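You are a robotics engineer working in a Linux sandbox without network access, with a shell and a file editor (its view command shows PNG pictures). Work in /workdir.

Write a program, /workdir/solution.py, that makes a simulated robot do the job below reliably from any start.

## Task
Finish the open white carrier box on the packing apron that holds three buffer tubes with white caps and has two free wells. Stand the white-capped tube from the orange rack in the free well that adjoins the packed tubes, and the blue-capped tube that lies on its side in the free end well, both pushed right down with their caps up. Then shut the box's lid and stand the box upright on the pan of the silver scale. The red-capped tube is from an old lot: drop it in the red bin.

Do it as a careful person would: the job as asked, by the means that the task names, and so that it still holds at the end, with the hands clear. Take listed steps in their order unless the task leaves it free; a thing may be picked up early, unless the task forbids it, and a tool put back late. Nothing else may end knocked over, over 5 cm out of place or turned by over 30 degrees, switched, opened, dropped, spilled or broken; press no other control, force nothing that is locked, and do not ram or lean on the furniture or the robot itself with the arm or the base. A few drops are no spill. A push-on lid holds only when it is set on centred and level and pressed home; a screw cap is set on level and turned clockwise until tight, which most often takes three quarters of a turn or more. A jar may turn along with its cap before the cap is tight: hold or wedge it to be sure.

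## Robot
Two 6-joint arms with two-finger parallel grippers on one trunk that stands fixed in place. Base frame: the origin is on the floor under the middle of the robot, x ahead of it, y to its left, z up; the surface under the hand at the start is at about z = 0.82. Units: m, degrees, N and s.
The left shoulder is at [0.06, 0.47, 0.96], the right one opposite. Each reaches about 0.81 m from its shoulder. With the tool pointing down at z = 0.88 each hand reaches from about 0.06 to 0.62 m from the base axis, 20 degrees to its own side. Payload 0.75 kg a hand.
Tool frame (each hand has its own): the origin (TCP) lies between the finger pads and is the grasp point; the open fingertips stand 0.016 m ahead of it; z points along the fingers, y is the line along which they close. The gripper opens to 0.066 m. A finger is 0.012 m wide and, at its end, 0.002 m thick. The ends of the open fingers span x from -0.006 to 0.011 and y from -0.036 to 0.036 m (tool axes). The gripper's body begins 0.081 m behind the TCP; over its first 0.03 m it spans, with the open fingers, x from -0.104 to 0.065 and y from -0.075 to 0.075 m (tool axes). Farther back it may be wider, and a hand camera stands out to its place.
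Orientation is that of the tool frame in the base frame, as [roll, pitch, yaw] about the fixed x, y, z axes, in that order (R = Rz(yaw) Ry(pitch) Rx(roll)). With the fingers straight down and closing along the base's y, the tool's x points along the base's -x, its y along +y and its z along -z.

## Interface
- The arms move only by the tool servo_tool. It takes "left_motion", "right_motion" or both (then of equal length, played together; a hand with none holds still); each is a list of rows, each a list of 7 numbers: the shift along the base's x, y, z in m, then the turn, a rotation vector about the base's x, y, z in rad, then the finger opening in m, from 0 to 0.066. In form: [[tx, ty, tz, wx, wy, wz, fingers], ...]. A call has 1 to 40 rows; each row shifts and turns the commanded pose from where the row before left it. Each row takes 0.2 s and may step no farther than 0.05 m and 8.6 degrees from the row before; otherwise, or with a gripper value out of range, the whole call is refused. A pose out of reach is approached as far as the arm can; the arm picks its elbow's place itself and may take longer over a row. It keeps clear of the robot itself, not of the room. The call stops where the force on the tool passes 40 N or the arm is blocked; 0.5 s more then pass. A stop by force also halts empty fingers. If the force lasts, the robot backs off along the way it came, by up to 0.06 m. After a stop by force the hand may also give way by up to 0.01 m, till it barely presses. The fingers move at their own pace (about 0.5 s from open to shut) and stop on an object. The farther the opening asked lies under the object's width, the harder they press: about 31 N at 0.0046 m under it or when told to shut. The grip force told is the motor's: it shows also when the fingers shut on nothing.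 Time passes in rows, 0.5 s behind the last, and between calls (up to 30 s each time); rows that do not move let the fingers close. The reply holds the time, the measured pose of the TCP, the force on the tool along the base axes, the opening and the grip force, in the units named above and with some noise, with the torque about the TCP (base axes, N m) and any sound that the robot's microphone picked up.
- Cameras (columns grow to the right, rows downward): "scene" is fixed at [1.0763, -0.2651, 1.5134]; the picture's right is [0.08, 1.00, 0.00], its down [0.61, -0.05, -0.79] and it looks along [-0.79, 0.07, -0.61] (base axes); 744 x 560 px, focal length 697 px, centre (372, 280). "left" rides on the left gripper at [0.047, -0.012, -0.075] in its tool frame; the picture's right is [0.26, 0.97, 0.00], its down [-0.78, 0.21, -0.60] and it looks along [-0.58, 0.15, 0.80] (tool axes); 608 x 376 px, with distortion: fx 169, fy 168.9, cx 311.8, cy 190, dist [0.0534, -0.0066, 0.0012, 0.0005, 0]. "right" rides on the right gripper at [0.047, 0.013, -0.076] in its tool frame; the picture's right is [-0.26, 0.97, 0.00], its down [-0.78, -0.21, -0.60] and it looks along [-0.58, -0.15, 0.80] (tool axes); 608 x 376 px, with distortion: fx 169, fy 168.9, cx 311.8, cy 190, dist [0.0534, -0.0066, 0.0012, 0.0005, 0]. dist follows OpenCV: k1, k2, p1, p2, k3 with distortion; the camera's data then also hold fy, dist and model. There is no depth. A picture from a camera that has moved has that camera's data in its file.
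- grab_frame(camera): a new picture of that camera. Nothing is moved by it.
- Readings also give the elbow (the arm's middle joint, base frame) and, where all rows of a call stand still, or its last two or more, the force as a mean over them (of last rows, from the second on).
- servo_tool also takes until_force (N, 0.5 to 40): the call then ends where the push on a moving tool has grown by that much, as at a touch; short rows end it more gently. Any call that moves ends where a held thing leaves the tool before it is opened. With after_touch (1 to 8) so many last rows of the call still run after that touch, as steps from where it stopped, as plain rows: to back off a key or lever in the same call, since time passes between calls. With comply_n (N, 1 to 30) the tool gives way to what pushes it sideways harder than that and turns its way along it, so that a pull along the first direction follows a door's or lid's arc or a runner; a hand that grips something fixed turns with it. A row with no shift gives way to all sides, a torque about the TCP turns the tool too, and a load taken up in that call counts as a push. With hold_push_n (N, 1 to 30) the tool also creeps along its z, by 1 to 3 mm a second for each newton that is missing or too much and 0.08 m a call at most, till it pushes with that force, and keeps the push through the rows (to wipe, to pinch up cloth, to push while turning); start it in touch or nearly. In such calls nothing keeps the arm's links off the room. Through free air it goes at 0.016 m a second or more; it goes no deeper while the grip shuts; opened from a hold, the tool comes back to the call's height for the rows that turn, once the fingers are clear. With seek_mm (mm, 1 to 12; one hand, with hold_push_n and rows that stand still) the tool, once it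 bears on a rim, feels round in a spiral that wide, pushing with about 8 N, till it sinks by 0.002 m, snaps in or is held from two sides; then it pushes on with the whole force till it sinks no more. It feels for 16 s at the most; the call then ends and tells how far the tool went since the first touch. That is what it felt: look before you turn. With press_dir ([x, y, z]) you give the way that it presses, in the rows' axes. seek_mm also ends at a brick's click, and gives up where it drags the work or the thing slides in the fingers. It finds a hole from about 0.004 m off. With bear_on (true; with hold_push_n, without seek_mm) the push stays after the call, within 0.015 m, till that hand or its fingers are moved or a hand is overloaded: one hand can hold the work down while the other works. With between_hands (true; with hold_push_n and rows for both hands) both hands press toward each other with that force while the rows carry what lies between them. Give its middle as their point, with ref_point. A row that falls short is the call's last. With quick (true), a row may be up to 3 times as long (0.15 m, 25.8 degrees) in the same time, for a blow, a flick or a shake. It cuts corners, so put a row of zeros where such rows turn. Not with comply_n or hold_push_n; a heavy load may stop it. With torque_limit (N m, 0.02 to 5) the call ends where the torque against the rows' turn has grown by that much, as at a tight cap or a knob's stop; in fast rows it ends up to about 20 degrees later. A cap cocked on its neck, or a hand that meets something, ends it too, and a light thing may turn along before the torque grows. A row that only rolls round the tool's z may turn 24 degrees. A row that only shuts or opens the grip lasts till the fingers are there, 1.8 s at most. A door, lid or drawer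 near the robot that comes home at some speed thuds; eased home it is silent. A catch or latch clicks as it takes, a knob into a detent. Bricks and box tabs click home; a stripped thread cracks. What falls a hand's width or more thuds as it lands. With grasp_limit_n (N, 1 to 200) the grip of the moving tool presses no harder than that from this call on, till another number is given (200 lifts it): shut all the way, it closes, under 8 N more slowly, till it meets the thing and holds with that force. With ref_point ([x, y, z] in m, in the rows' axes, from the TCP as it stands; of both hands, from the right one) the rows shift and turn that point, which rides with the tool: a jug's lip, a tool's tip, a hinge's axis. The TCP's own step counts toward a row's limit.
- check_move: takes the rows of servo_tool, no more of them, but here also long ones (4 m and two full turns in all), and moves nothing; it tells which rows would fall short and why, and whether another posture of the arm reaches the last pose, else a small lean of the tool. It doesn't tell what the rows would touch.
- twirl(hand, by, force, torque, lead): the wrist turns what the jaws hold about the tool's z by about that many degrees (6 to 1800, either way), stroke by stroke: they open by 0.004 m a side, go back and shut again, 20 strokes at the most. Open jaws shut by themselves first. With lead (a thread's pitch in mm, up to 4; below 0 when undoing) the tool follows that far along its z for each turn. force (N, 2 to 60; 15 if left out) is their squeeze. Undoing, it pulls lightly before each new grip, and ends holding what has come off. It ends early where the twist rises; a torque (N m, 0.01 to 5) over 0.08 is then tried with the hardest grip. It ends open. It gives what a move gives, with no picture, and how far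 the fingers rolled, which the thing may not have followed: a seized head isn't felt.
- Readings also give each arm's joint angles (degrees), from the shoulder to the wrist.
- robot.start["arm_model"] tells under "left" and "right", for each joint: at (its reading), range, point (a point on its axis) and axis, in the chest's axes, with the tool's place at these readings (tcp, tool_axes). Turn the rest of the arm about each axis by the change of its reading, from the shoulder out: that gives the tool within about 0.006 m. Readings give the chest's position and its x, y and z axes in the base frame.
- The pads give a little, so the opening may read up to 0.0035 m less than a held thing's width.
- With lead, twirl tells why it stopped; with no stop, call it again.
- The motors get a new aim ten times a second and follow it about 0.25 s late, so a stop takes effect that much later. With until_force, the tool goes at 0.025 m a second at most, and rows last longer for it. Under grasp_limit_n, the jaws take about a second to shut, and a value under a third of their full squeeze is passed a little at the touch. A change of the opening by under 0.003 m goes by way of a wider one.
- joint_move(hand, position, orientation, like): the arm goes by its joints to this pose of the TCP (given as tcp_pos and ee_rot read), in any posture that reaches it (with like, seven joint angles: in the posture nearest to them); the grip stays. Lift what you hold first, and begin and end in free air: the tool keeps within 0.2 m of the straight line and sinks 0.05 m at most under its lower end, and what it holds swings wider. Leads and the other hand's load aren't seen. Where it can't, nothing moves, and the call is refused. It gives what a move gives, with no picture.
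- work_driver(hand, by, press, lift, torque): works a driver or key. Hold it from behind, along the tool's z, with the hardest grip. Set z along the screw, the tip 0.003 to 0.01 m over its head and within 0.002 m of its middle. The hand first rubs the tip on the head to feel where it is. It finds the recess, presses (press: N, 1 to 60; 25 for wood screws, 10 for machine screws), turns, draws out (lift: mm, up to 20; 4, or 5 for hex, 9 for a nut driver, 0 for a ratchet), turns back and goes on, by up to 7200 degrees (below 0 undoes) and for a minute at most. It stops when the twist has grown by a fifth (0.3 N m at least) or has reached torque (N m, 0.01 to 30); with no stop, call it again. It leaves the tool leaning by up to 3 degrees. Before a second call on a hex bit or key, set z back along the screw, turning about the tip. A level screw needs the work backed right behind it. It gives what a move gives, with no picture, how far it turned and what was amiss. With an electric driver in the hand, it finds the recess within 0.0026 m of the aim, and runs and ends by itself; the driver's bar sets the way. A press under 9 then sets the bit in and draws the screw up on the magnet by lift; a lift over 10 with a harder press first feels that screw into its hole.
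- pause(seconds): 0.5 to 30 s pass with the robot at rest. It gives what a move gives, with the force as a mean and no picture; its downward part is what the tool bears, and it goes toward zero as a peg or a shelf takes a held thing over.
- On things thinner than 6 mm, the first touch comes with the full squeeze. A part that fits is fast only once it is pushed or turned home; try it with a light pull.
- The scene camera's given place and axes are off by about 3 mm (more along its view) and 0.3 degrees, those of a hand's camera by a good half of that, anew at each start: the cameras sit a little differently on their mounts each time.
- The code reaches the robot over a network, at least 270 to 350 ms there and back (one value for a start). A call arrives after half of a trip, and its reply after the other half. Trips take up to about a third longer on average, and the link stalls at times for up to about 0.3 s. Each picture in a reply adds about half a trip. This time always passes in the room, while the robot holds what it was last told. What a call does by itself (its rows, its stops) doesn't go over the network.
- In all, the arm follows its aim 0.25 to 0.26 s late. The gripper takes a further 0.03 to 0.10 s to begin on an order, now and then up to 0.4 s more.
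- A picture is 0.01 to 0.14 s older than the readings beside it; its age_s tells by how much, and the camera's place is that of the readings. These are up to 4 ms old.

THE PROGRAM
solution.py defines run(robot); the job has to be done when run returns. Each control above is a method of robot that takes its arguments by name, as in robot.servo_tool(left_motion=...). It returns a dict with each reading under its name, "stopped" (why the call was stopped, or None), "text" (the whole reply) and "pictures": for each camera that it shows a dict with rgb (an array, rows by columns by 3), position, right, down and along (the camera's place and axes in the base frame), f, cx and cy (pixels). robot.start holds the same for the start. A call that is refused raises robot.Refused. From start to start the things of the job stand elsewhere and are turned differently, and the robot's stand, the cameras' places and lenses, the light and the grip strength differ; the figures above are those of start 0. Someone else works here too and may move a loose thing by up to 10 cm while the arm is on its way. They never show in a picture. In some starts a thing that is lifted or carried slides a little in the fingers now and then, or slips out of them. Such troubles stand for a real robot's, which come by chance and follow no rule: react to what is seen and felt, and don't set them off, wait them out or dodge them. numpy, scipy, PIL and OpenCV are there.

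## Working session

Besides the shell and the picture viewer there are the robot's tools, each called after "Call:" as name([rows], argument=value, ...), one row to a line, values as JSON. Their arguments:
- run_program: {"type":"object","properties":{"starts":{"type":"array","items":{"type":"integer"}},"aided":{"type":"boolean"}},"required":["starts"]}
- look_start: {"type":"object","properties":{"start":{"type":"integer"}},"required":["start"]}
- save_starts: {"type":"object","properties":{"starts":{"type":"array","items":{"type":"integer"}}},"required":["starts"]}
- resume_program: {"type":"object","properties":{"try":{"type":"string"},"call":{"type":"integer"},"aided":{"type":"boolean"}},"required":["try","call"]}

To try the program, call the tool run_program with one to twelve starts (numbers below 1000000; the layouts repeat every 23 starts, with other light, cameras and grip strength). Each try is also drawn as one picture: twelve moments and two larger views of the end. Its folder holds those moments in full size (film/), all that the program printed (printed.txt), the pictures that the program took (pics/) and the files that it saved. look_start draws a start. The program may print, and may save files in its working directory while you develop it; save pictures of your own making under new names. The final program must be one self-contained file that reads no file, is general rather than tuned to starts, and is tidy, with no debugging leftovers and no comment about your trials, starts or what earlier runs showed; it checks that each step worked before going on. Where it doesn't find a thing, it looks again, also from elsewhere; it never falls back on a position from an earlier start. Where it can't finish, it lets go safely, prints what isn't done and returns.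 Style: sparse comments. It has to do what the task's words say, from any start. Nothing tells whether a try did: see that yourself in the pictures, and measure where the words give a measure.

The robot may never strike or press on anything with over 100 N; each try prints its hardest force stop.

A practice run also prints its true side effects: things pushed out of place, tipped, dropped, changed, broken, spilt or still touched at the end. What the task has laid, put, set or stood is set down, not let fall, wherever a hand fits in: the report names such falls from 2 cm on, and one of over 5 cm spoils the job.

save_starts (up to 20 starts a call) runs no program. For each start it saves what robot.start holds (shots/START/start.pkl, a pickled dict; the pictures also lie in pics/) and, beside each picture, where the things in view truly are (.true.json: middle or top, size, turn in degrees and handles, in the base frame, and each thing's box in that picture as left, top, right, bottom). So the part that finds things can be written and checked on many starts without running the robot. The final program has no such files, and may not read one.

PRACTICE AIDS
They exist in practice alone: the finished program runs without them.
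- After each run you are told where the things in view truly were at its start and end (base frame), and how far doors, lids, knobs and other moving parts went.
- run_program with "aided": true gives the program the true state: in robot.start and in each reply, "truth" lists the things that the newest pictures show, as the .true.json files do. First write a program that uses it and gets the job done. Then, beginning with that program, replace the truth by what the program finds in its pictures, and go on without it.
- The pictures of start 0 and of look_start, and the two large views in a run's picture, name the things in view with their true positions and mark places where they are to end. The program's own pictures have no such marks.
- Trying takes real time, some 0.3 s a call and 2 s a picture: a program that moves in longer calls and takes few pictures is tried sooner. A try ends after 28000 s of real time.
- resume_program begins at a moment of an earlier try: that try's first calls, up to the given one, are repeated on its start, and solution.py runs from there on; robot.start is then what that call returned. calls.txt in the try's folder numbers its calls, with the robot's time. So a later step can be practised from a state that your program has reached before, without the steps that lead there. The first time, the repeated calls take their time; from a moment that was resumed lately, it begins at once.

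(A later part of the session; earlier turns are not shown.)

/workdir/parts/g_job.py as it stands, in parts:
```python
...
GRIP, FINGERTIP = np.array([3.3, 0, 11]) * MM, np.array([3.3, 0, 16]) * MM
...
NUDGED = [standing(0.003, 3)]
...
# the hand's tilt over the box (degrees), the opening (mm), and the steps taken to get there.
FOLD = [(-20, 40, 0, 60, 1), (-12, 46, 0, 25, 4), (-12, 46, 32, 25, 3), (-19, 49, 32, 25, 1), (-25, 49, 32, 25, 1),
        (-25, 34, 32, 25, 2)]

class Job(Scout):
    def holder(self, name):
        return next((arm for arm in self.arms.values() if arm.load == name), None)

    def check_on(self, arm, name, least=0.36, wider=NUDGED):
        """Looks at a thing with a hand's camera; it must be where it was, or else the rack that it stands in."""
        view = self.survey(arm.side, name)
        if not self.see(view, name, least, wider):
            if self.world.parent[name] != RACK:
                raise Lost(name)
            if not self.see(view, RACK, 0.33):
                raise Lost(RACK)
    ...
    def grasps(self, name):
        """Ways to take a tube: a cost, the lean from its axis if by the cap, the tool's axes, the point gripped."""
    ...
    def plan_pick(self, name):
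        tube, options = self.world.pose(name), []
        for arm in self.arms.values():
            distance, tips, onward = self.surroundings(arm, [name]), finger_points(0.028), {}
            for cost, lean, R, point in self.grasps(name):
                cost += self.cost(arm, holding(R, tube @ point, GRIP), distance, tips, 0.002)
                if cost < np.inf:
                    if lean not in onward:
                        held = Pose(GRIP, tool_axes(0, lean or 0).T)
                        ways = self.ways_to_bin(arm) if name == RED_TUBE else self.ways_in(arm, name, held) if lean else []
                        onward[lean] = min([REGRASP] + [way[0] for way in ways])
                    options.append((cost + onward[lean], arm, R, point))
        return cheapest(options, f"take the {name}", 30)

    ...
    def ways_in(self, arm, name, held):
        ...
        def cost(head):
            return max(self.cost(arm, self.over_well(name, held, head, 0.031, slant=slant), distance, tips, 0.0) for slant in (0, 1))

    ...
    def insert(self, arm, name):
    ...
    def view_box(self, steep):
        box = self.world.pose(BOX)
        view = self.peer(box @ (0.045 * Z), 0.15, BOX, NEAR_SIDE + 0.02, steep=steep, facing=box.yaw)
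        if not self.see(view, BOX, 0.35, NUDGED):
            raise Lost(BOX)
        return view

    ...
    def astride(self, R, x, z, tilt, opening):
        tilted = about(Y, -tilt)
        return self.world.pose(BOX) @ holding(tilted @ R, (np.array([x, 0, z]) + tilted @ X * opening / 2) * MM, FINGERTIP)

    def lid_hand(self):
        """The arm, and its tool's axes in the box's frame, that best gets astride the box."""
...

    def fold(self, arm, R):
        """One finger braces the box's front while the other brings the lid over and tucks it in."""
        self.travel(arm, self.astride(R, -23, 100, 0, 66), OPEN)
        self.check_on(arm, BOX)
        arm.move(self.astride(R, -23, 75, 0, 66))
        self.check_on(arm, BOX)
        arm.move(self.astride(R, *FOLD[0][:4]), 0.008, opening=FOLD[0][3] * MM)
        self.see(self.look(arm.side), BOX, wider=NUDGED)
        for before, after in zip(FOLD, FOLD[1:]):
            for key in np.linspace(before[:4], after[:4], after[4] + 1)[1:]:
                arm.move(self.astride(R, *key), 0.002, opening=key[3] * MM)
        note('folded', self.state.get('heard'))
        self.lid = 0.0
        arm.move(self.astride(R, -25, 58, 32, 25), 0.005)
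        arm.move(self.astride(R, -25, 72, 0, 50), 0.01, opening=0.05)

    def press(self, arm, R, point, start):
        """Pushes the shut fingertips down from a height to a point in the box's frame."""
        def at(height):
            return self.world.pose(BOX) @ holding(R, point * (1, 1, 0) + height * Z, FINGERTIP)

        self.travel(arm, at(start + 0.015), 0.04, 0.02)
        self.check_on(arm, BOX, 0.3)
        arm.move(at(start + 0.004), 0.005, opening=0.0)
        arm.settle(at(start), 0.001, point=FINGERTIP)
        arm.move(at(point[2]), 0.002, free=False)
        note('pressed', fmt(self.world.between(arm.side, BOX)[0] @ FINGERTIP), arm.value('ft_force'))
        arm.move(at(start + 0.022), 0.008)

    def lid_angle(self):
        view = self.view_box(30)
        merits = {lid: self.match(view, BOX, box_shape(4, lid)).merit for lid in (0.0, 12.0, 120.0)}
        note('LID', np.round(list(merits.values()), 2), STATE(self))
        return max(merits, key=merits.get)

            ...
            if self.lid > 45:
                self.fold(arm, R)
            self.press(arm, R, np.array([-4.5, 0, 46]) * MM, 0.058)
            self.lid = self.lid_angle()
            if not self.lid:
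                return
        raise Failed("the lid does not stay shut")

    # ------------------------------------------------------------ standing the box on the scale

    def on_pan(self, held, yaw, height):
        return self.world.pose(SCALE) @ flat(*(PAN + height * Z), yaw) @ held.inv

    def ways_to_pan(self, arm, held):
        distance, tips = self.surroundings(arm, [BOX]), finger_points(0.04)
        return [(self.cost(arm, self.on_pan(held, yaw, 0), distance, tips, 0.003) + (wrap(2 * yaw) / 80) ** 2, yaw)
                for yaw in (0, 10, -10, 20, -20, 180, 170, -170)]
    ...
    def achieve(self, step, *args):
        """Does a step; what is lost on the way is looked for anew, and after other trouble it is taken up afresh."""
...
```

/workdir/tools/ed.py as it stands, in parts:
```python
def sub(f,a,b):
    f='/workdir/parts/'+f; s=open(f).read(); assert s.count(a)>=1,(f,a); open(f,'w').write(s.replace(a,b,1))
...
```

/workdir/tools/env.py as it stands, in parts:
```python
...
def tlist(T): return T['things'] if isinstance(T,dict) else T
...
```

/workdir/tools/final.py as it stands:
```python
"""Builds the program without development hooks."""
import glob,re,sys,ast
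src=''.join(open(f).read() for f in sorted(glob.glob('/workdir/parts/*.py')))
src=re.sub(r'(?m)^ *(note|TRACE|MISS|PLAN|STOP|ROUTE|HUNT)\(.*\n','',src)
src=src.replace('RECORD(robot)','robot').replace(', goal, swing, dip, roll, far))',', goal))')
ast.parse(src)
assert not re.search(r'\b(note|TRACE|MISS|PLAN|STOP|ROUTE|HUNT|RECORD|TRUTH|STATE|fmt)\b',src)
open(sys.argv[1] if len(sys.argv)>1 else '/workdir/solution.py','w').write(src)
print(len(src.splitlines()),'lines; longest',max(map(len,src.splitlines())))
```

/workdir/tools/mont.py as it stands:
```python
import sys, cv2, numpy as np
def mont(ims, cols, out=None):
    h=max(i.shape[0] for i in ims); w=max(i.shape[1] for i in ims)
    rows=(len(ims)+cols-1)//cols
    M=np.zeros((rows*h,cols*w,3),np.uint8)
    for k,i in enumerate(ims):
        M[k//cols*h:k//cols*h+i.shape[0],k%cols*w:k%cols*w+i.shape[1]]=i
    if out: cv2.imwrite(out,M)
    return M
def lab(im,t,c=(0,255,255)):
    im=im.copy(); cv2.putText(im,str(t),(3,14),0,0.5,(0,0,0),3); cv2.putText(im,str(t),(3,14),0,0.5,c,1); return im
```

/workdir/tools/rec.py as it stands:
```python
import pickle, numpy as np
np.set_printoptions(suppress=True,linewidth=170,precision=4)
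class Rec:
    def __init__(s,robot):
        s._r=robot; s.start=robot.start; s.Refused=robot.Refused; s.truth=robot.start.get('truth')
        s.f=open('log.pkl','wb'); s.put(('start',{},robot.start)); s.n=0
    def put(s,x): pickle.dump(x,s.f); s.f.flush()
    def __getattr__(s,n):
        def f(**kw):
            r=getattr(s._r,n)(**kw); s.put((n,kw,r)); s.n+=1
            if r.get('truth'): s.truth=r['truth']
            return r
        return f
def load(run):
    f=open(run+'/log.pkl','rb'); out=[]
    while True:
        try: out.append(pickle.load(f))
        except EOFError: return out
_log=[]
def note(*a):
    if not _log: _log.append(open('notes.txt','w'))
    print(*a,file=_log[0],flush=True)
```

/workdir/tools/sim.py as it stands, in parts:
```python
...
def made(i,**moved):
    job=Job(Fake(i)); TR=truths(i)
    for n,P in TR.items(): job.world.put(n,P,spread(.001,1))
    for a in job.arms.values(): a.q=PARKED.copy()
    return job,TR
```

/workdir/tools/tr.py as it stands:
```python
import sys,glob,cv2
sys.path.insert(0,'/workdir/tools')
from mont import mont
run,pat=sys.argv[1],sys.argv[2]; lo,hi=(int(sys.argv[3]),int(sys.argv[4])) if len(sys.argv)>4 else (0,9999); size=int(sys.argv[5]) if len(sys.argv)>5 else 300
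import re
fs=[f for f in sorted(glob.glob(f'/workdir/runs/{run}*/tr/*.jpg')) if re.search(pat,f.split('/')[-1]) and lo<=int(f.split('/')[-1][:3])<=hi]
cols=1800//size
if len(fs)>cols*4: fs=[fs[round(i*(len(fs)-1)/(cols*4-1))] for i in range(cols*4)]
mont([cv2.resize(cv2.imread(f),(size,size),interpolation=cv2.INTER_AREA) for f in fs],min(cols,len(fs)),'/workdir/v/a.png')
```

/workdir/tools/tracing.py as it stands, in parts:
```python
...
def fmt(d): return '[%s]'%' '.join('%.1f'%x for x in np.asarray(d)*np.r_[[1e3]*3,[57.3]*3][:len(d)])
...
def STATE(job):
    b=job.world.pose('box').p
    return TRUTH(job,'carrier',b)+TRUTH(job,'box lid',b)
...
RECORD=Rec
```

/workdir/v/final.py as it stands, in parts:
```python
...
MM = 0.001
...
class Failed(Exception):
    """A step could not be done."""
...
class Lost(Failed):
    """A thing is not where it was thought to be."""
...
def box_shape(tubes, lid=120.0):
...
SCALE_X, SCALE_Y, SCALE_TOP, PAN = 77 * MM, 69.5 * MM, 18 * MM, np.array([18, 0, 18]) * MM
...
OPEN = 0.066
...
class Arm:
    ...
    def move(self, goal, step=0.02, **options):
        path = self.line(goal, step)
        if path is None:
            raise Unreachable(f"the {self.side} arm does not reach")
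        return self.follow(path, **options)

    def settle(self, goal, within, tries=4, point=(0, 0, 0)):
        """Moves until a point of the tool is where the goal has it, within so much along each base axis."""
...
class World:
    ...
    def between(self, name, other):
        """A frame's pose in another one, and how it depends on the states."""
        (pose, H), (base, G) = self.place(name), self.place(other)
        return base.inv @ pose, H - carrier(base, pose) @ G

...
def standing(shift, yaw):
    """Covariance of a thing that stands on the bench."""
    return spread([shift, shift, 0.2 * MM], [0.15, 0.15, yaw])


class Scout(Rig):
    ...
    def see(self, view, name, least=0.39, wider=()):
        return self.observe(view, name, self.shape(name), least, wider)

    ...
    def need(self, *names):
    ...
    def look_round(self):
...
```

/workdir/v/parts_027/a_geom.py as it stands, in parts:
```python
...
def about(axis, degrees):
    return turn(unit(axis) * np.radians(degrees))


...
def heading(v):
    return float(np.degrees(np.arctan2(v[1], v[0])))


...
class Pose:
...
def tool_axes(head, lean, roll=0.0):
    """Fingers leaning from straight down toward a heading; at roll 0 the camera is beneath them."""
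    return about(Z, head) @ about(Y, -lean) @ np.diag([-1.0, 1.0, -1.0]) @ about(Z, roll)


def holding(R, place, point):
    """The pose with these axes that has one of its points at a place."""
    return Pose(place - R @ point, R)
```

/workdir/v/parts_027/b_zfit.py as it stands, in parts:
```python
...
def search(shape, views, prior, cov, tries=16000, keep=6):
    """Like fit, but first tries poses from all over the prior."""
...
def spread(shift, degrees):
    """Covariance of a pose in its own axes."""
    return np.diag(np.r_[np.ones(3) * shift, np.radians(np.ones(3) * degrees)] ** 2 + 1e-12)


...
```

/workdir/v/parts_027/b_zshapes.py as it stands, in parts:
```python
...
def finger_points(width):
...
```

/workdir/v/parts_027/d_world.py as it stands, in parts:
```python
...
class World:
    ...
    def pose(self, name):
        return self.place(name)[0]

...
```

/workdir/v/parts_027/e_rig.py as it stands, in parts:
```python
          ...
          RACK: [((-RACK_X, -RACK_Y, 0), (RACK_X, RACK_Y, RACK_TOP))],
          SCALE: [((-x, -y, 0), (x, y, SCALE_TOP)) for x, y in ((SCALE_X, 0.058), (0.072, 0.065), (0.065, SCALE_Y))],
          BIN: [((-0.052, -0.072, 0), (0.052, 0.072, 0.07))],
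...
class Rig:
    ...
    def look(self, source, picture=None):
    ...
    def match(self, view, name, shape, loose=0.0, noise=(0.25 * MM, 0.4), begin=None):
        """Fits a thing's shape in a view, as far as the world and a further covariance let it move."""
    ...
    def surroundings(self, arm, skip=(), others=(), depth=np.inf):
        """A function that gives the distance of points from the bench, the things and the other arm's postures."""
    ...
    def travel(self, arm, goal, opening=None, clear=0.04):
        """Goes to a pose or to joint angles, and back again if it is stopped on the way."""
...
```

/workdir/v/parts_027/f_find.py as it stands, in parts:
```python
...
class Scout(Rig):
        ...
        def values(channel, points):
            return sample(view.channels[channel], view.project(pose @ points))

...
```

```bash
cd /workdir && grep -a "scale\|STEP\|over\|WEIGH" runs/028_start66/notes.txt | cut -c1-200; sed -n '/STEP drop/,$p' runs/028_start66/notes.txt | cut -c1-200; python - <<'E'
import sys; sys.path.insert(0,'tools')
from rec import load
L=load('runs/028_start66'); last=None
for k,(n,kw,r) in enumerate(L):
    T=r.get('truth')
    if not T: continue
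    T=T['things'] if isinstance(T,dict) else T
    s=[(t['centre'],t['yaw']) for t in T if t['name']=='check scale']
    p=[(t['top'],t['yaw']) for t in T if t['name']=='check scale pan']
    if p and p!=last: print(k,s,p); last=p
    elif p: print(k,end=' ')
E
python tools/tr.py 028_start66 red 0 999 300
```

```text
HUNT 0 s scale 0.62 (0.351 0.071 1) | 0.34 (0.680 -0.314 -0) | 0.28 (0.507 -0.073 173) | 0.27 (0.661 0.087 92)
  see 0 s scale 0.67/0.66 n128 [1.2 -0.5 -1.4 0.1 0.5 -0.0]  
  see 5 l scale 0.69/0.69 n105 [3.0 -6.7 -0.3 -0.2 -0.9 -0.3]  
STEP stand the white-capped tube in its well 7 45.9
STEP stand the blue-capped tube in its well 59 161.5
  see 61 s scale 0.67/0.66 n128 [0.2 -0.0 -0.4 0.1 0.4 -0.0]  
STEP shut the lid 107 277.3
STEP stand the box on the scale 134 337.3
PLAN reach the scale 0.00 [0]
  see 145 l scale 0.65/0.63 n72 [-1.8 6.5 -0.3 0.2 -0.0 -5.2] wide 
  see 145 s scale 0.68/0.67 n115 [-1.9 -1.4 0.2 0.1 -0.0 0.1]  
over [([0.368, 0.068, 0.872], 1, -90.0), ([0.366, 0.069, 0.897], -0.0, None)] [0.3713 0.0676 0.8506]
WEIGHED [([0.364, 0.072, 0.863], 0, -94.0), ([0.362, 0.072, 0.889], -0.0, None)] [0.3658 0.0735 0.8379]
STEP drop the red-capped tube in the bin 150 376.0
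  see 152 s scale 0.67/0.66 n128 [-0.2 -0.1 -0.2 0.1 0.1 0.1]  
STEP drop the red-capped tube in the bin 150 376.0
    route l 0 0.016 [0.036 0.095]
  see 152 s rack 0.71/0.71 n134 [-0.0 -0.1 -0.2 0.0 -0.0 0.1]  
  see 152 s scale 0.67/0.66 n128 [-0.2 -0.1 -0.2 0.1 0.1 0.1]  
  see 152 s box 0.67/0.66 n145 [0.6 -1.8 0.0 0.0 -0.2 -0.0]  
HUNT 152 s red-capped tube 0.34 (0.564 -0.088 -102) | 0.32 (0.556 -0.087 80) | 0.30 (0.561 -0.089 121) | 0.28 (0.556 -0.087 -135)
PLAN look there 2.26 ['right', '']
    route r 0 0.020 [0.095 0.06 ]
HUNT 154 r red-capped tube 0.43 (0.549 -0.089 -17) | 0.31 (0.549 -0.089 48) | 0.04 (0.577 -0.093 88) | -0.03 (0.571 -0.093 -13)
  see 154 r red 0.70/0.70 n68 [1.8 0.0 0.0 0.0 0.3 -0.1]  
PLAN take the red-capped tube 1.62 ['right', 'h-17 l30', '']
    route r 0 0.008 [0.048 0.048]
  see 156 r rack 0.68/0.67 n134 [0.5 3.0 -6.1 0.9 0.4 0.5]  
  see 156 r red 0.84/0.84 n88 [-0.8 0.2 -0.6 -0.4 0.0 -0.0]  
  see 158 r rack 0.68/0.67 n96 [0.7 0.6 1.0 -0.4 -0.2 0.2]  
  see 158 r red 0.81/0.80 n88 [-1.0 -0.2 -0.3 -0.1 0.0 -0.1]  
  see 160 r red 0.78/0.78 n88 [-1.2 -0.0 -0.1 0.0 0.1 -0.0]  
    miss r [-2.4 -1.5 4.8] 
    miss r [1.1 0.5 5.0] 
    miss r [1.8 1.3 4.9] 
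    miss r [1.4 0.8 4.5] 
gripped 0.0086 [12.1 0.9 20.0]
  see 167 r red 0.71/0.70 n33 [0.1 -0.1 1.2 0.0 -0.9 0.0]  
held [13.0 -0.0 20.4] 119.14262164275524
PLAN reach the bin 0.15 ['']
    route r 0.02 0.004 [0.014 0.013]
  see 170 r bin 0.68/0.66 n28 [-3.1 1.5 2.0 0.5 0.1 -0.3]  
  see 170 s bin 0.65/0.65 n67 [0.0 0.1 0.1 0.0 0.0 0.1]  
PLAN reach the bin 0.15 ['']
  see 174 r bin 0.75/0.74 n35 [-1.5 -1.0 1.2 -0.0 0.1 -0.3]  
IN BIN 166 4480 0.9575892857142857 0.8161166
    route r 0 0.029 [0.052 0.095]
0 [] [([0.368, 0.07, 0.838], -90.0)]
1 2 3 4 5 6 7 8 9 10 11 12 13 14 15 16 17 18 19 20 21 22 23 24 25 26 27 28 29 30 31 32 33 34 35 36 37 38 39 40 41 42 43 44 45 46 47 48 49 50 51 52 53 54 55 56 57 58 59 60 61 62 63 64 65 66 67 68 69 70 [([0.349, 0.072, 0.834], -91.0)] [([0.368, 0.072, 0.843], -91.0)]
71 [([0.346, 0.074, 0.829], -95.0)] [([0.364, 0.072, 0.838], -95.0)]
72 [([0.346, 0.074, 0.829], -95.0)] [([0.364, 0.073, 0.838], -95.0)]
73 74 75 76 77 78 79 80 81 82 83 84 85 86 87 88 89 90 91 92 93 94 95 96 97 98 99 100 101 102 103 104 105 106 107 108 109 110 111 112 113 114 115 116 117 118 119 120 121 122 123 124 125 126 127 128 129 130 131 132 133 134 135 136 137 138 139 140 141 142 143 144 145 146 147 148 149 150 151 152 153 154 155 156 157 158 159 160 161 162 163 164 165 166 167 168 169 170 171 172 173 174 175 
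```

View /workdir/v/a.png

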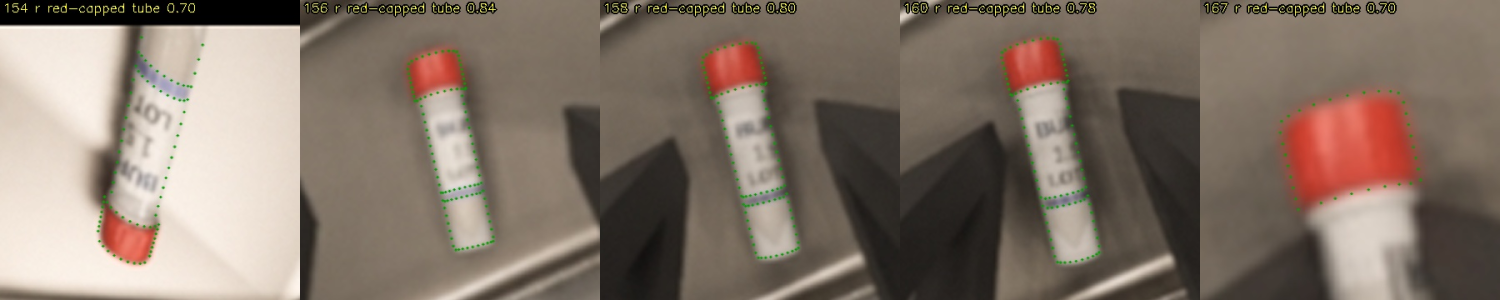

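```bash
cd /workdir && sed -n '/STEP stand the blue/,/PLAN put/p' runs/028_start66/notes.txt | cut -c1-200; python - <<'E'
import sys; sys.path.insert(0,'tools')
from env import *
L=load('runs/028_start66')
ims=[]
for k in range(60,76):
    n,kw,r=L[k]
    if n=='grab_frame':
        c=kw['camera']
        if k>=62: ims.append(lab(np.ascontiguousarray(r['pictures'][c]['rgb'][...,::-1]),str(k)))
        print(k,'pic',[(t['centre'],t['yaw']) for t in tlist(r['truth']) if t['name'].startswith('loose')])
    else:
        s=[x for x in ('left','right') if x+'_motion' in kw][0]
        print(k,s,r[s+'_tcp_pos'],r[s+'_ee_rot'],r[s+'_ft_force'],r[s+'_grip_width'],r.get('heard'))
mont(ims[:6],3,'v/a.png')
E
```

```text
STEP stand the blue-capped tube in its well 59 161.5
    route l 0 0.021 [0.027 0.095]
  see 61 s rack 0.71/0.71 n134 [0.0 -0.3 -0.4 0.0 -0.0 0.1]  
  see 61 s scale 0.67/0.66 n128 [0.2 -0.0 -0.4 0.1 0.4 -0.0]  
  see 61 s box 0.75/0.75 n248 [-0.0 0.6 0.4 -0.0 -0.2 -0.1]  
HUNT 61 s blue-capped tube 0.84 (0.436 0.159 -82) | 0.42 (0.436 0.159 102) | 0.40 (0.435 0.156 60) | 0.36 (0.434 0.160 171)
PLAN look there 2.04 ['left', '']
    route l 0.02 0.008 [0.095 0.048]
HUNT 63 l blue-capped tube 0.75 (0.437 0.158 -83) | 0.33 (0.436 0.158 101) | 0.31 (0.437 0.159 -61) | 0.31 (0.435 0.158 174)
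  see 63 l blue 0.67/0.67 n88 [0.7 -0.3 -0.1 -0.0 0.1 -0.1]  
PLAN take the blue-capped tube 1.02 ['left', 'h97 l20', '']
    route l 0.02 0.004 [0.05  0.041]
  see 65 l blue 0.82/0.81 n88 [-0.6 -1.1 -2.4 -0.5 0.4 -0.0]  
  see 67 l rack 0.35/0.35 n89 [0.8 -0.2 0.4 -0.2 -0.1 0.0]  REJECT
  see 67 l blue 0.72/0.71 n88 [0.8 -0.4 -0.7 0.0 0.1 -0.0]  
  see 69 l blue 0.68/0.68 n88 [0.2 0.0 -0.0 0.2 0.1 -0.0]  
    miss l [-1.4 -1.7 8.4] 
    miss l [0.0 0.4 3.4] 
    miss l [1.8 -1.5 5.1] 
    miss l [1.7 -1.5 4.9] 
gripped 0.0113 [3.8 -1.6 13.9]
  see 76 l rack 0.39/0.38 n98 [0.5 -1.2 1.4 -0.1 -0.0 -0.0]  REJECT
  see 76 l blue 0.72/0.72 n55 [-0.2 -0.2 -0.8 -0.7 0.7 0.0]  
held [4.4 -0.1 14.0] 69.0286198738983
PLAN put the blue-capped tube in 0.11 [10]
60 left [0.2181, 0.483, 1.1153] [179.8, 20.8, -175.4] [-0.3, -0.1, -0.1] 0.0658 None
61 pic [([0.433, 0.177, 0.826], 0.0)]
62 left [0.4135, 0.1756, 0.9014] [-174.4, 32.3, 176.6] [-0.7, -0.6, 1.2] 0.0658 None
63 pic [([0.433, 0.177, 0.826], 0.0)]
64 left [0.4405, 0.1356, 0.8931] [177.7, -21.3, 97.0] [0.8, -1.2, 1.3] 0.0451 None
65 pic [([0.433, 0.177, 0.826], 0.0)]
66 left [0.4375, 0.1445, 0.8573] [177.7, -21.8, 96.6] [-12.6, 12.7, -2.7] 0.0281 None
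67 pic [([0.433, 0.177, 0.826], 0.0)]
68 left [0.4362, 0.1462, 0.8419] [177.9, -21.4, 96.4] [-3.2, 3.9, 0.2] 0.0281 None
69 pic [([0.433, 0.177, 0.826], 0.0)]
70 left [0.4376, 0.1482, 0.837] [177.3, -21.5, 96.4] [-6.7, 5.3, 6.4] 0.0284 None
71 left [0.4393, 0.1463, 0.8387] [177.3, -21.1, 96.4] [-3.8, 4.9, 4.1] 0.0284 None
72 left [0.4392, 0.1463, 0.8385] [177.3, -21.1, 96.4] [-6.5, 5.9, 7.6] 0.0283 None
73 left [0.4393, 0.1465, 0.8383] [177.4, -21.1, 96.5] [-8.1, 7.4, 4.7] 0.0283 None
74 left [0.4393, 0.1465, 0.8369] [177.2, -21.0, 96.5] [8.8, -9.4, 7.3] 0.0113 None
75 left [0.439, 0.1465, 0.8533] [177.6, -21.5, 96.5] [-2.6, 3.0, -4.8] 0.0113 None
```

View /workdir/v/a.png

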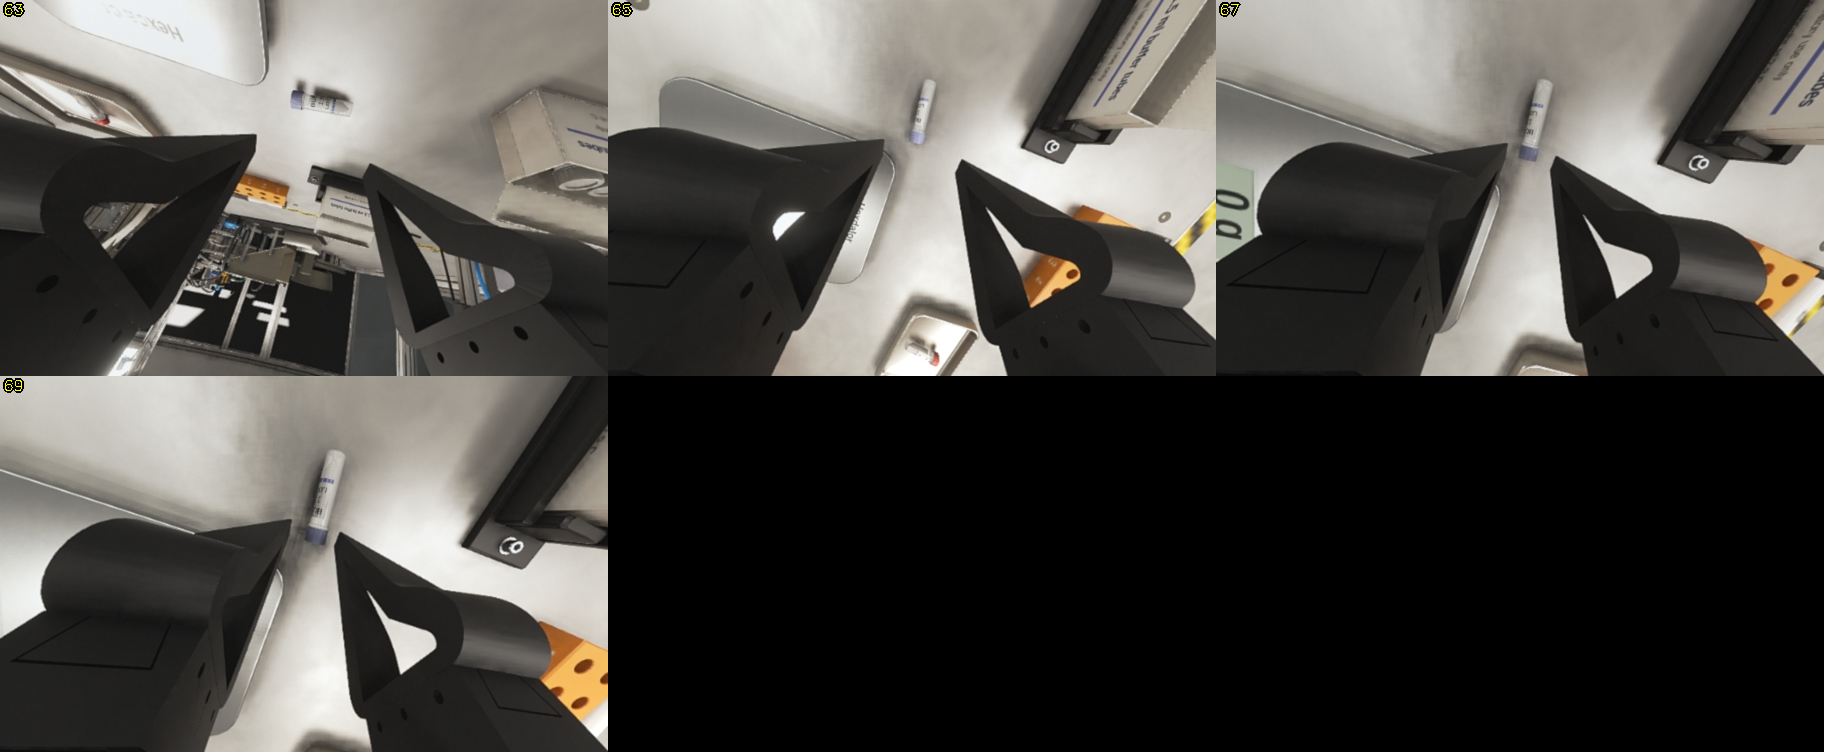

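```bash
cd /workdir && cat > t13.py <<'E'
import sys,re,glob; sys.path.insert(0,'tools')
from rec import load
import numpy as np
for d in sorted(sum([glob.glob('runs/%s*'%p) for p in sys.argv[1:]],[])):
    L=load(d); notes=open(d+'/notes.txt',errors='ignore').read(); ev=[]; last=None
    for k,(n,kw,r) in enumerate(L):
        T=r.get('truth')
        if not T: continue
        T=T['things'] if isinstance(T,dict) else T
        p=[(*t['top'],t['yaw']) for t in T if t['name']=='check scale pan']
        if p and p!=last:
            if last: ev.append((k,(np.subtract(p[0],last[0])*[1e3,1e3,1e3,1]).round().astype(int).tolist()))
            last=p
    m=re.search(r"take the blue\S+ tube (\S+) \['(\w)\w+', '([^']*)'.*?\n((?:.*\n)*?)gripped (.*)",notes)
    if m: print(d[5:].replace('_start','/'),*m.groups()[:3],[x.split()[2] for x in re.findall(r'miss . \[(.*)\]',m.group(4))],m.group(5),ev)
E
OMP_NUM_THREADS=1 python t13.py 021 022 023 025 026 028
```

```text
021/20 0.67 l h97 l14 ['9.7', '2.9', '2.6', '2.6'] 0.0111 [3.7 -1.1 13.2] []
021/25 0.20 r h96 l14 ['9.7', '2.3', '2.0', '1.3'] 0.0112 [3.8 -0.1 11.7] []
021/31 0.05 r h120 l24 ['9.0', '3.7', '3.8', '3.8'] 0.0112 [2.6 -2.4 14.2] []
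021/33 0.33 r h96 l14 ['7.5', '5.2', '3.3', '3.4'] 0.0113 [0.4 -1.8 12.8] []
021/36 0.23 r h96 l14 ['10.1', '1.2', '1.3', '1.4'] 0.0113 [3.0 -0.6 11.5] []
022/0 0.53 r h95 l14 ['11.1', '4.2', '2.6', '2.6'] 0.0113 [1.9 -1.5 12.6] []
022/28 0.48 r h96 l14 ['10.1', '1.5', '1.5', '1.4'] 0.0111 [3.1 -0.9 11.7] []
022/53 0.38 r h97 l20 ['9.3', '4.0', '3.3', '3.2'] 0.0112 [1.5 -1.9 12.4] []
023/40 0.40 r h97 l14 ['9.7', '2.6', '2.6', '2.5'] 0.0111 [2.7 -1.3 12.8] []
023/41 0.49 r h96 l14 ['9.4', '2.2', '1.0'] 0.0112 [2.6 0.1 11.2] []
023/42 0.49 r h98 l14 ['9.2', '2.7', '2.6', '2.6'] 0.011 [2.0 -1.3 13.0] []
023/44 0.41 r h96 l14 ['9.9', '1.2', '1.3', '1.2'] 0.0114 [2.5 -1.5 11.6] []
023/45 0.27 r h96 l14 ['10.5', '2.7', '2.3', '2.2'] 0.0114 [2.6 -1.5 12.4] []
023/46 0.06 r h96 l24 ['9.3', '5.4', '5.1', '4.8'] 0.0113 [1.4 -2.0 14.4] [(125, [0, 0, 1, 0]), (126, [0, 1, 0, 0]), (127, [0, -1, -1, 0])]
023/53 0.41 r h97 l20 ['9.6', '4.0', '3.6', '3.2'] 0.0112 [1.3 -1.7 12.7] []
025/46 0.05 r h108 l24 ['9.6', '2.4', '2.5', '2.4'] 0.0115 [3.3 -1.6 12.8] []
025/47 0.43 r h96 l14 ['9.9', '1.5', '1.5', '1.7'] 0.0114 [2.6 -0.3 11.8] []
026/49 0.37 r h95 l14 ['10.6', '2.6', '2.3', '1.7'] 0.0113 [3.2 -1.0 12.0] []
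026/50 0.52 r h96 l14 ['9.7', '1.0'] 0.0116 [1.8 0.0 11.2] []
026/51 0.43 r h95 l14 ['8.4', '3.6', '3.7', '3.7'] 0.0116 [1.7 -1.8 13.7] []
026/52 0.50 r h95 l14 ['10.2', '4.3', '4.0', '3.9'] 0.0112 [2.1 -1.6 14.1] []
026/54 0.25 r h97 l14 ['7.9', '2.3', '2.4', '2.4'] 0.0114 [2.4 -2.1 12.5] []
026/55 0.46 r h96 l14 ['8.3', '2.3', '2.4', '2.4'] 0.0115 [2.0 -1.6 12.0] []
026/56 0.49 r h97 l14 ['10.8', '4.6', '2.3', '2.7'] 0.0114 [1.5 -1.3 12.3] []
026/57 0.59 r h97 l14 ['9.3', '3.4', '3.5', '3.4'] 0.0111 [2.2 -1.0 13.5] []
026/58 0.40 r h96 l14 ['9.9', '2.9', '3.0', '3.5'] 0.0112 [1.0 -1.3 12.9] []
026/59 0.34 r h96 l14 ['8.9', '2.2', '2.2', '2.2'] 0.0113 [2.7 -0.7 12.5] []
028/51 0.65 r h95 l20 ['11.2', '4.0', '3.9', '3.9'] 0.0113 [0.5 -1.0 13.6] []
028/60 0.56 r h96 l14 ['9.8', '3.0', '2.1', '2.0'] 0.0109 [2.4 -1.3 12.3] []
028/61 0.42 r h27 l28 ['11.1', '3.2', '2.8', '2.8'] 0.011 [1.4 -0.8 12.5] []
028/62 0.83 r h95 l14 ['9.3', '1.5', '1.7', '1.4'] 0.011 [2.3 -0.9 11.5] []
028/63 0.54 r h97 l20 ['9.1', '3.9', '3.9', '3.9'] 0.0113 [1.4 -1.7 13.5] []
028/64 0.47 r h97 l20 ['10.4', '4.5', '4.0', '4.2'] 0.0111 [0.4 -0.2 13.3] []
028/65 0.63 r h96 l14 ['9.7', '2.4', '2.5', '2.5'] 0.0113 [2.6 -0.9 13.2] []
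028/66 1.02 l h97 l20 ['8.4', '3.4', '5.1', '4.9'] 0.0113 [3.8 -1.6 13.9] [(70, [0, 2, 5, -1]), (71, [-4, 0, -5, -4]), (72, [0, 1, 0, 0])]
```

```bash
cd /workdir && cat tools/sim.py; cat > t6.py <<'E'
import sys; sys.path.insert(0,'tools')
from sim import *
import sim
for i in (0,20):
    job=made(i); w=job.world
    by=w.pose(BOX).p[1]
    R=about(Z,-83-heading(LYING.R[:,2]))@LYING.R
    w.put(BLUE_TUBE,Pose((.436,by-.171,BENCH+CAP_R),R),spread(.001,1))
    for blocks in (BLOCKS[SCALE],[((-SCALE_X,-SCALE_Y,0),(SCALE_X,SCALE_Y,SCALE_TOP))]):
      old=BLOCKS[SCALE]; BLOCKS[SCALE]=blocks
      for arm in job.arms.values():
        d=job.surroundings(arm,[BLUE_TUBE])
        out=[]
        for c,lean,R,pt in job.grasps(BLUE_TUBE):
            if lean:
                g=holding(R,w.pose(BLUE_TUBE)@pt,GRIP)
                held=Pose(GRIP,tool_axes(0,lean).T)
                out.append('%d: gap %.1f/%.1f c%.2f in %.2f'%(lean,*[d(g@finger_points(o),0).min()*1e3 for o in (.028,.023)],job.cost(arm,g,d,finger_points(.028),.002),min(job.ways_in(arm,BLUE_TUBE,held))[0]))
        print(i,round(by,2),len(blocks),arm.side,*out,sep=' | ')
      BLOCKS[SCALE]=old
E
OMP_NUM_THREADS=1 python t6.py
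```

```text
exec(open('/workdir/t5.py').read().split("if __name__")[0])
def TRUTH(*a): return ''
STATE=fmt=TRUTH
def made(i,**moved):
    job=Job(Fake(i)); TR=truths(i)
    for n,P in TR.items(): job.world.put(n,P,spread(.001,1))
    for a in job.arms.values(): a.q=PARKED.copy()
    return job,TRTraceback (most recent call last):
  File "/workdir/t6.py", line 5, in <module>
    job=made(i); w=job.world
                   ^^^^^^^^^
AttributeError: 'tuple' object has no attribute 'world'
```

```bash
cd /workdir && sed -i 's/job=made(i);/job=made(i)[0];/' t6.py && OMP_NUM_THREADS=1 python t6.py
```

```text
0 | 0.08 | 3 | left | 62: gap 0.8/3.2 cinf in 0.02 | 66: gap 1.7/3.5 cinf in 0.05 | 70: gap 2.8/4.1 cinf in 0.12 | 76: gap 4.8/5.6 cinf in 0.36 | 83: gap 7.2/7.8 cinf in 1.34
0 | 0.08 | 3 | right | 62: gap 0.8/3.2 c2.22 in 0.07 | 66: gap 1.7/3.5 c1.31 in 0.06 | 70: gap 2.8/4.1 c0.71 in 0.13 | 76: gap 4.8/5.6 c0.28 in 0.47 | 83: gap 7.2/7.8 c0.15 in 1.84
0 | 0.08 | 1 | left | 62: gap 0.3/0.3 cinf in 0.02 | 66: gap 1.5/1.5 cinf in 0.05 | 70: gap 2.7/2.8 cinf in 0.12 | 76: gap 4.8/4.9 cinf in 0.36 | 83: gap 7.0/7.3 cinf in 1.34
0 | 0.08 | 1 | right | 62: gap 0.3/0.3 c2.75 in 0.07 | 66: gap 1.5/1.5 c1.38 in 0.06 | 70: gap 2.7/2.8 c0.73 in 0.13 | 76: gap 4.8/4.9 c0.28 in 0.47 | 83: gap 7.0/7.3 c0.16 in 1.84
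20 | 0.33 | 3 | left | 62: gap 0.8/3.2 c3.33 in 0.02 | 66: gap 1.7/3.5 c1.81 in 0.08 | 70: gap 2.8/4.1 c0.89 in 0.17 | 76: gap 4.8/5.6 c0.28 in 0.63 | 83: gap 7.2/7.8 c0.15 in 2.41
20 | 0.33 | 3 | right | 62: gap 0.8/3.2 cinf in inf | 66: gap 1.7/3.5 cinf in inf | 70: gap 2.8/4.1 cinf in inf | 76: gap 4.8/5.6 cinf in inf | 83: gap 7.2/7.8 cinf in inf
20 | 0.33 | 1 | left | 62: gap 0.3/0.3 c3.85 in 0.02 | 66: gap 1.5/1.5 c1.89 in 0.08 | 70: gap 2.7/2.8 c0.90 in 0.17 | 76: gap 4.8/4.9 c0.28 in 0.63 | 83: gap 7.0/7.3 c0.16 in 2.41
20 | 0.33 | 1 | right | 62: gap 0.3/0.3 cinf in inf | 66: gap 1.5/1.5 cinf in inf | 70: gap 2.7/2.8 cinf in inf | 76: gap 4.8/4.9 cinf in inf | 83: gap 7.0/7.3 cinf in inf
```

```bash
cd /workdir && python - <<'E'
import sys; sys.path.insert(0,'tools')
from ed import *
f='g_job.py'
between(f,'FOLD = [','\n\n\nclass Job','''FOLD = [(-14.5, 47.5, 0, 43, 1), (-12, 47, 0, 25, 2), (-12, 46, 32, 25, 3), (-19, 49, 32, 25, 1), (-25, 49, 32, 25, 1),
        (-25, 34, 32, 25, 2)]''')
between(f,'    def fold(self, arm, R):','    def press(','''    def fold(self, arm, R):
        """One finger braces the box's front while the other brings the lid over and tucks it in."""
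        self.travel(arm, self.astride(R, -23, 100, 0, 66), OPEN)
        self.check_on(arm, BOX)
        arm.move(self.astride(R, -23, 75, 0, 66))
        self.check_on(arm, BOX)
        arm.move(self.astride(R, -20, 47, 0, 58), 0.008, opening=0.058)
        self.see(self.look(arm.side), BOX, wider=NUDGED)
        arm.move(self.astride(R, *FOLD[0][:4]), 0.002, opening=FOLD[0][3] * MM)
        arm.settle(self.astride(R, *FOLD[0][:4]), 1.2 * MM, point=FINGERTIP)
        for before, after in zip(FOLD, FOLD[1:]):
            for key in np.linspace(before[:4], after[:4], after[4] + 1)[1:]:
                arm.move(self.astride(R, *key), 0.002, opening=key[3] * MM)
                FOLDING(self, arm, key)
        note('folded', self.state.get('heard'))
        arm.move(self.astride(R, -25, 58, 32, 25), 0.005)
        arm.move(self.astride(R, -25, 76, 0, 50), 0.01, opening=0.05)
        self.gauge_lid(self.look(arm.side), (0, 70, 110, 145), standing(0.007, 5))
        if not self.see(self.look(arm.side), BOX, 0.3, [standing(0.007, 5)]):
            raise Lost(BOX)

''')
between(f,'    def lid_angle(self):','    # ------------------------------------------------------------ standing the box','''    def gauge_lid(self, view, angles, loose=0.0):
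        """Takes the lid to stand at that one of the angles which suits a view best."""
        merits = [self.match(view, BOX, box_shape(min(self.packed, 4), lid), loose).merit for lid in angles]
        note('LID', np.round(merits, 2), STATE(self))
        self.lid = angles[np.argmax(merits)]

    def shut(self):
        self.need(BOX)
        for _ in range(4):
            arm, R = self.lid_hand()
            if self.lid > 45:
                self.fold(arm, R)
            if self.lid <= 45:
                self.press(arm, R, np.array([-4.5, 0, 46]) * MM, 0.058)
                self.gauge_lid(self.view_box(30), (0, 12, 120))
                if self.lid == 0:
                    return
        raise Failed("the lid does not stay shut")

''')
sub(f,'''        self.gauge_lid(self.look(arm.side), (0, 70, 110, 145), standing(0.007, 5))
        if not self.see(self.look(arm.side), BOX, 0.3, [standing(0.007, 5)]):
            raise Lost(BOX)
''','''        view, pushed = self.look(arm.side), standing(0.007, 5)
        self.gauge_lid(view, (0, 70, 110, 145), pushed)
        if not self.see(view, BOX, 0.3, [pushed]):
            raise Lost(BOX)
''')
sub(f,'holding(R, tube @ point, GRIP), distance, tips, 0.002)','holding(R, tube @ point, GRIP), distance, tips, 0.004)')
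sub('e_rig.py','[((-x, -y, 0), (x, y, SCALE_TOP)) for x, y in ((SCALE_X, 0.058), (0.072, 0.065), (0.065, SCALE_Y))]','[((-SCALE_X, -SCALE_Y, 0), (SCALE_X, SCALE_Y, SCALE_TOP))]')
E
sed -i 's/|HUNT)/|HUNT|FOLDING)/; s/|HUNT|RECORD/|HUNT|FOLDING|RECORD/' tools/final.py
cat >> tools/tracing.py <<'E'
WATCH_FOLD=False
def FOLDING(job,arm,key):
    tool=job.world.between(arm.side,BOX)[0]
    tip=min((tool@(FINGERTIP+s*arm.width/2*Y) for s in (-1,1)),key=lambda p:p[0])
    if WATCH_FOLD: job.robot.grab_frame(camera=arm.side)
    note('FOLDING',np.round(key,1),fmt(tip),STATE(job) if WATCH_FOLD else '',job.state.get('heard') or '')
E
cat > exp_fold.py <<'E'

WATCH_FOLD=True
def run(robot):
    job=Job(RECORD(robot)); job.look_round()
    note('STEP shut the lid',job.robot.n)
    job.achieve(job.shut)
E
./build.sh exp_fold.py
```

```text
(no output)
```

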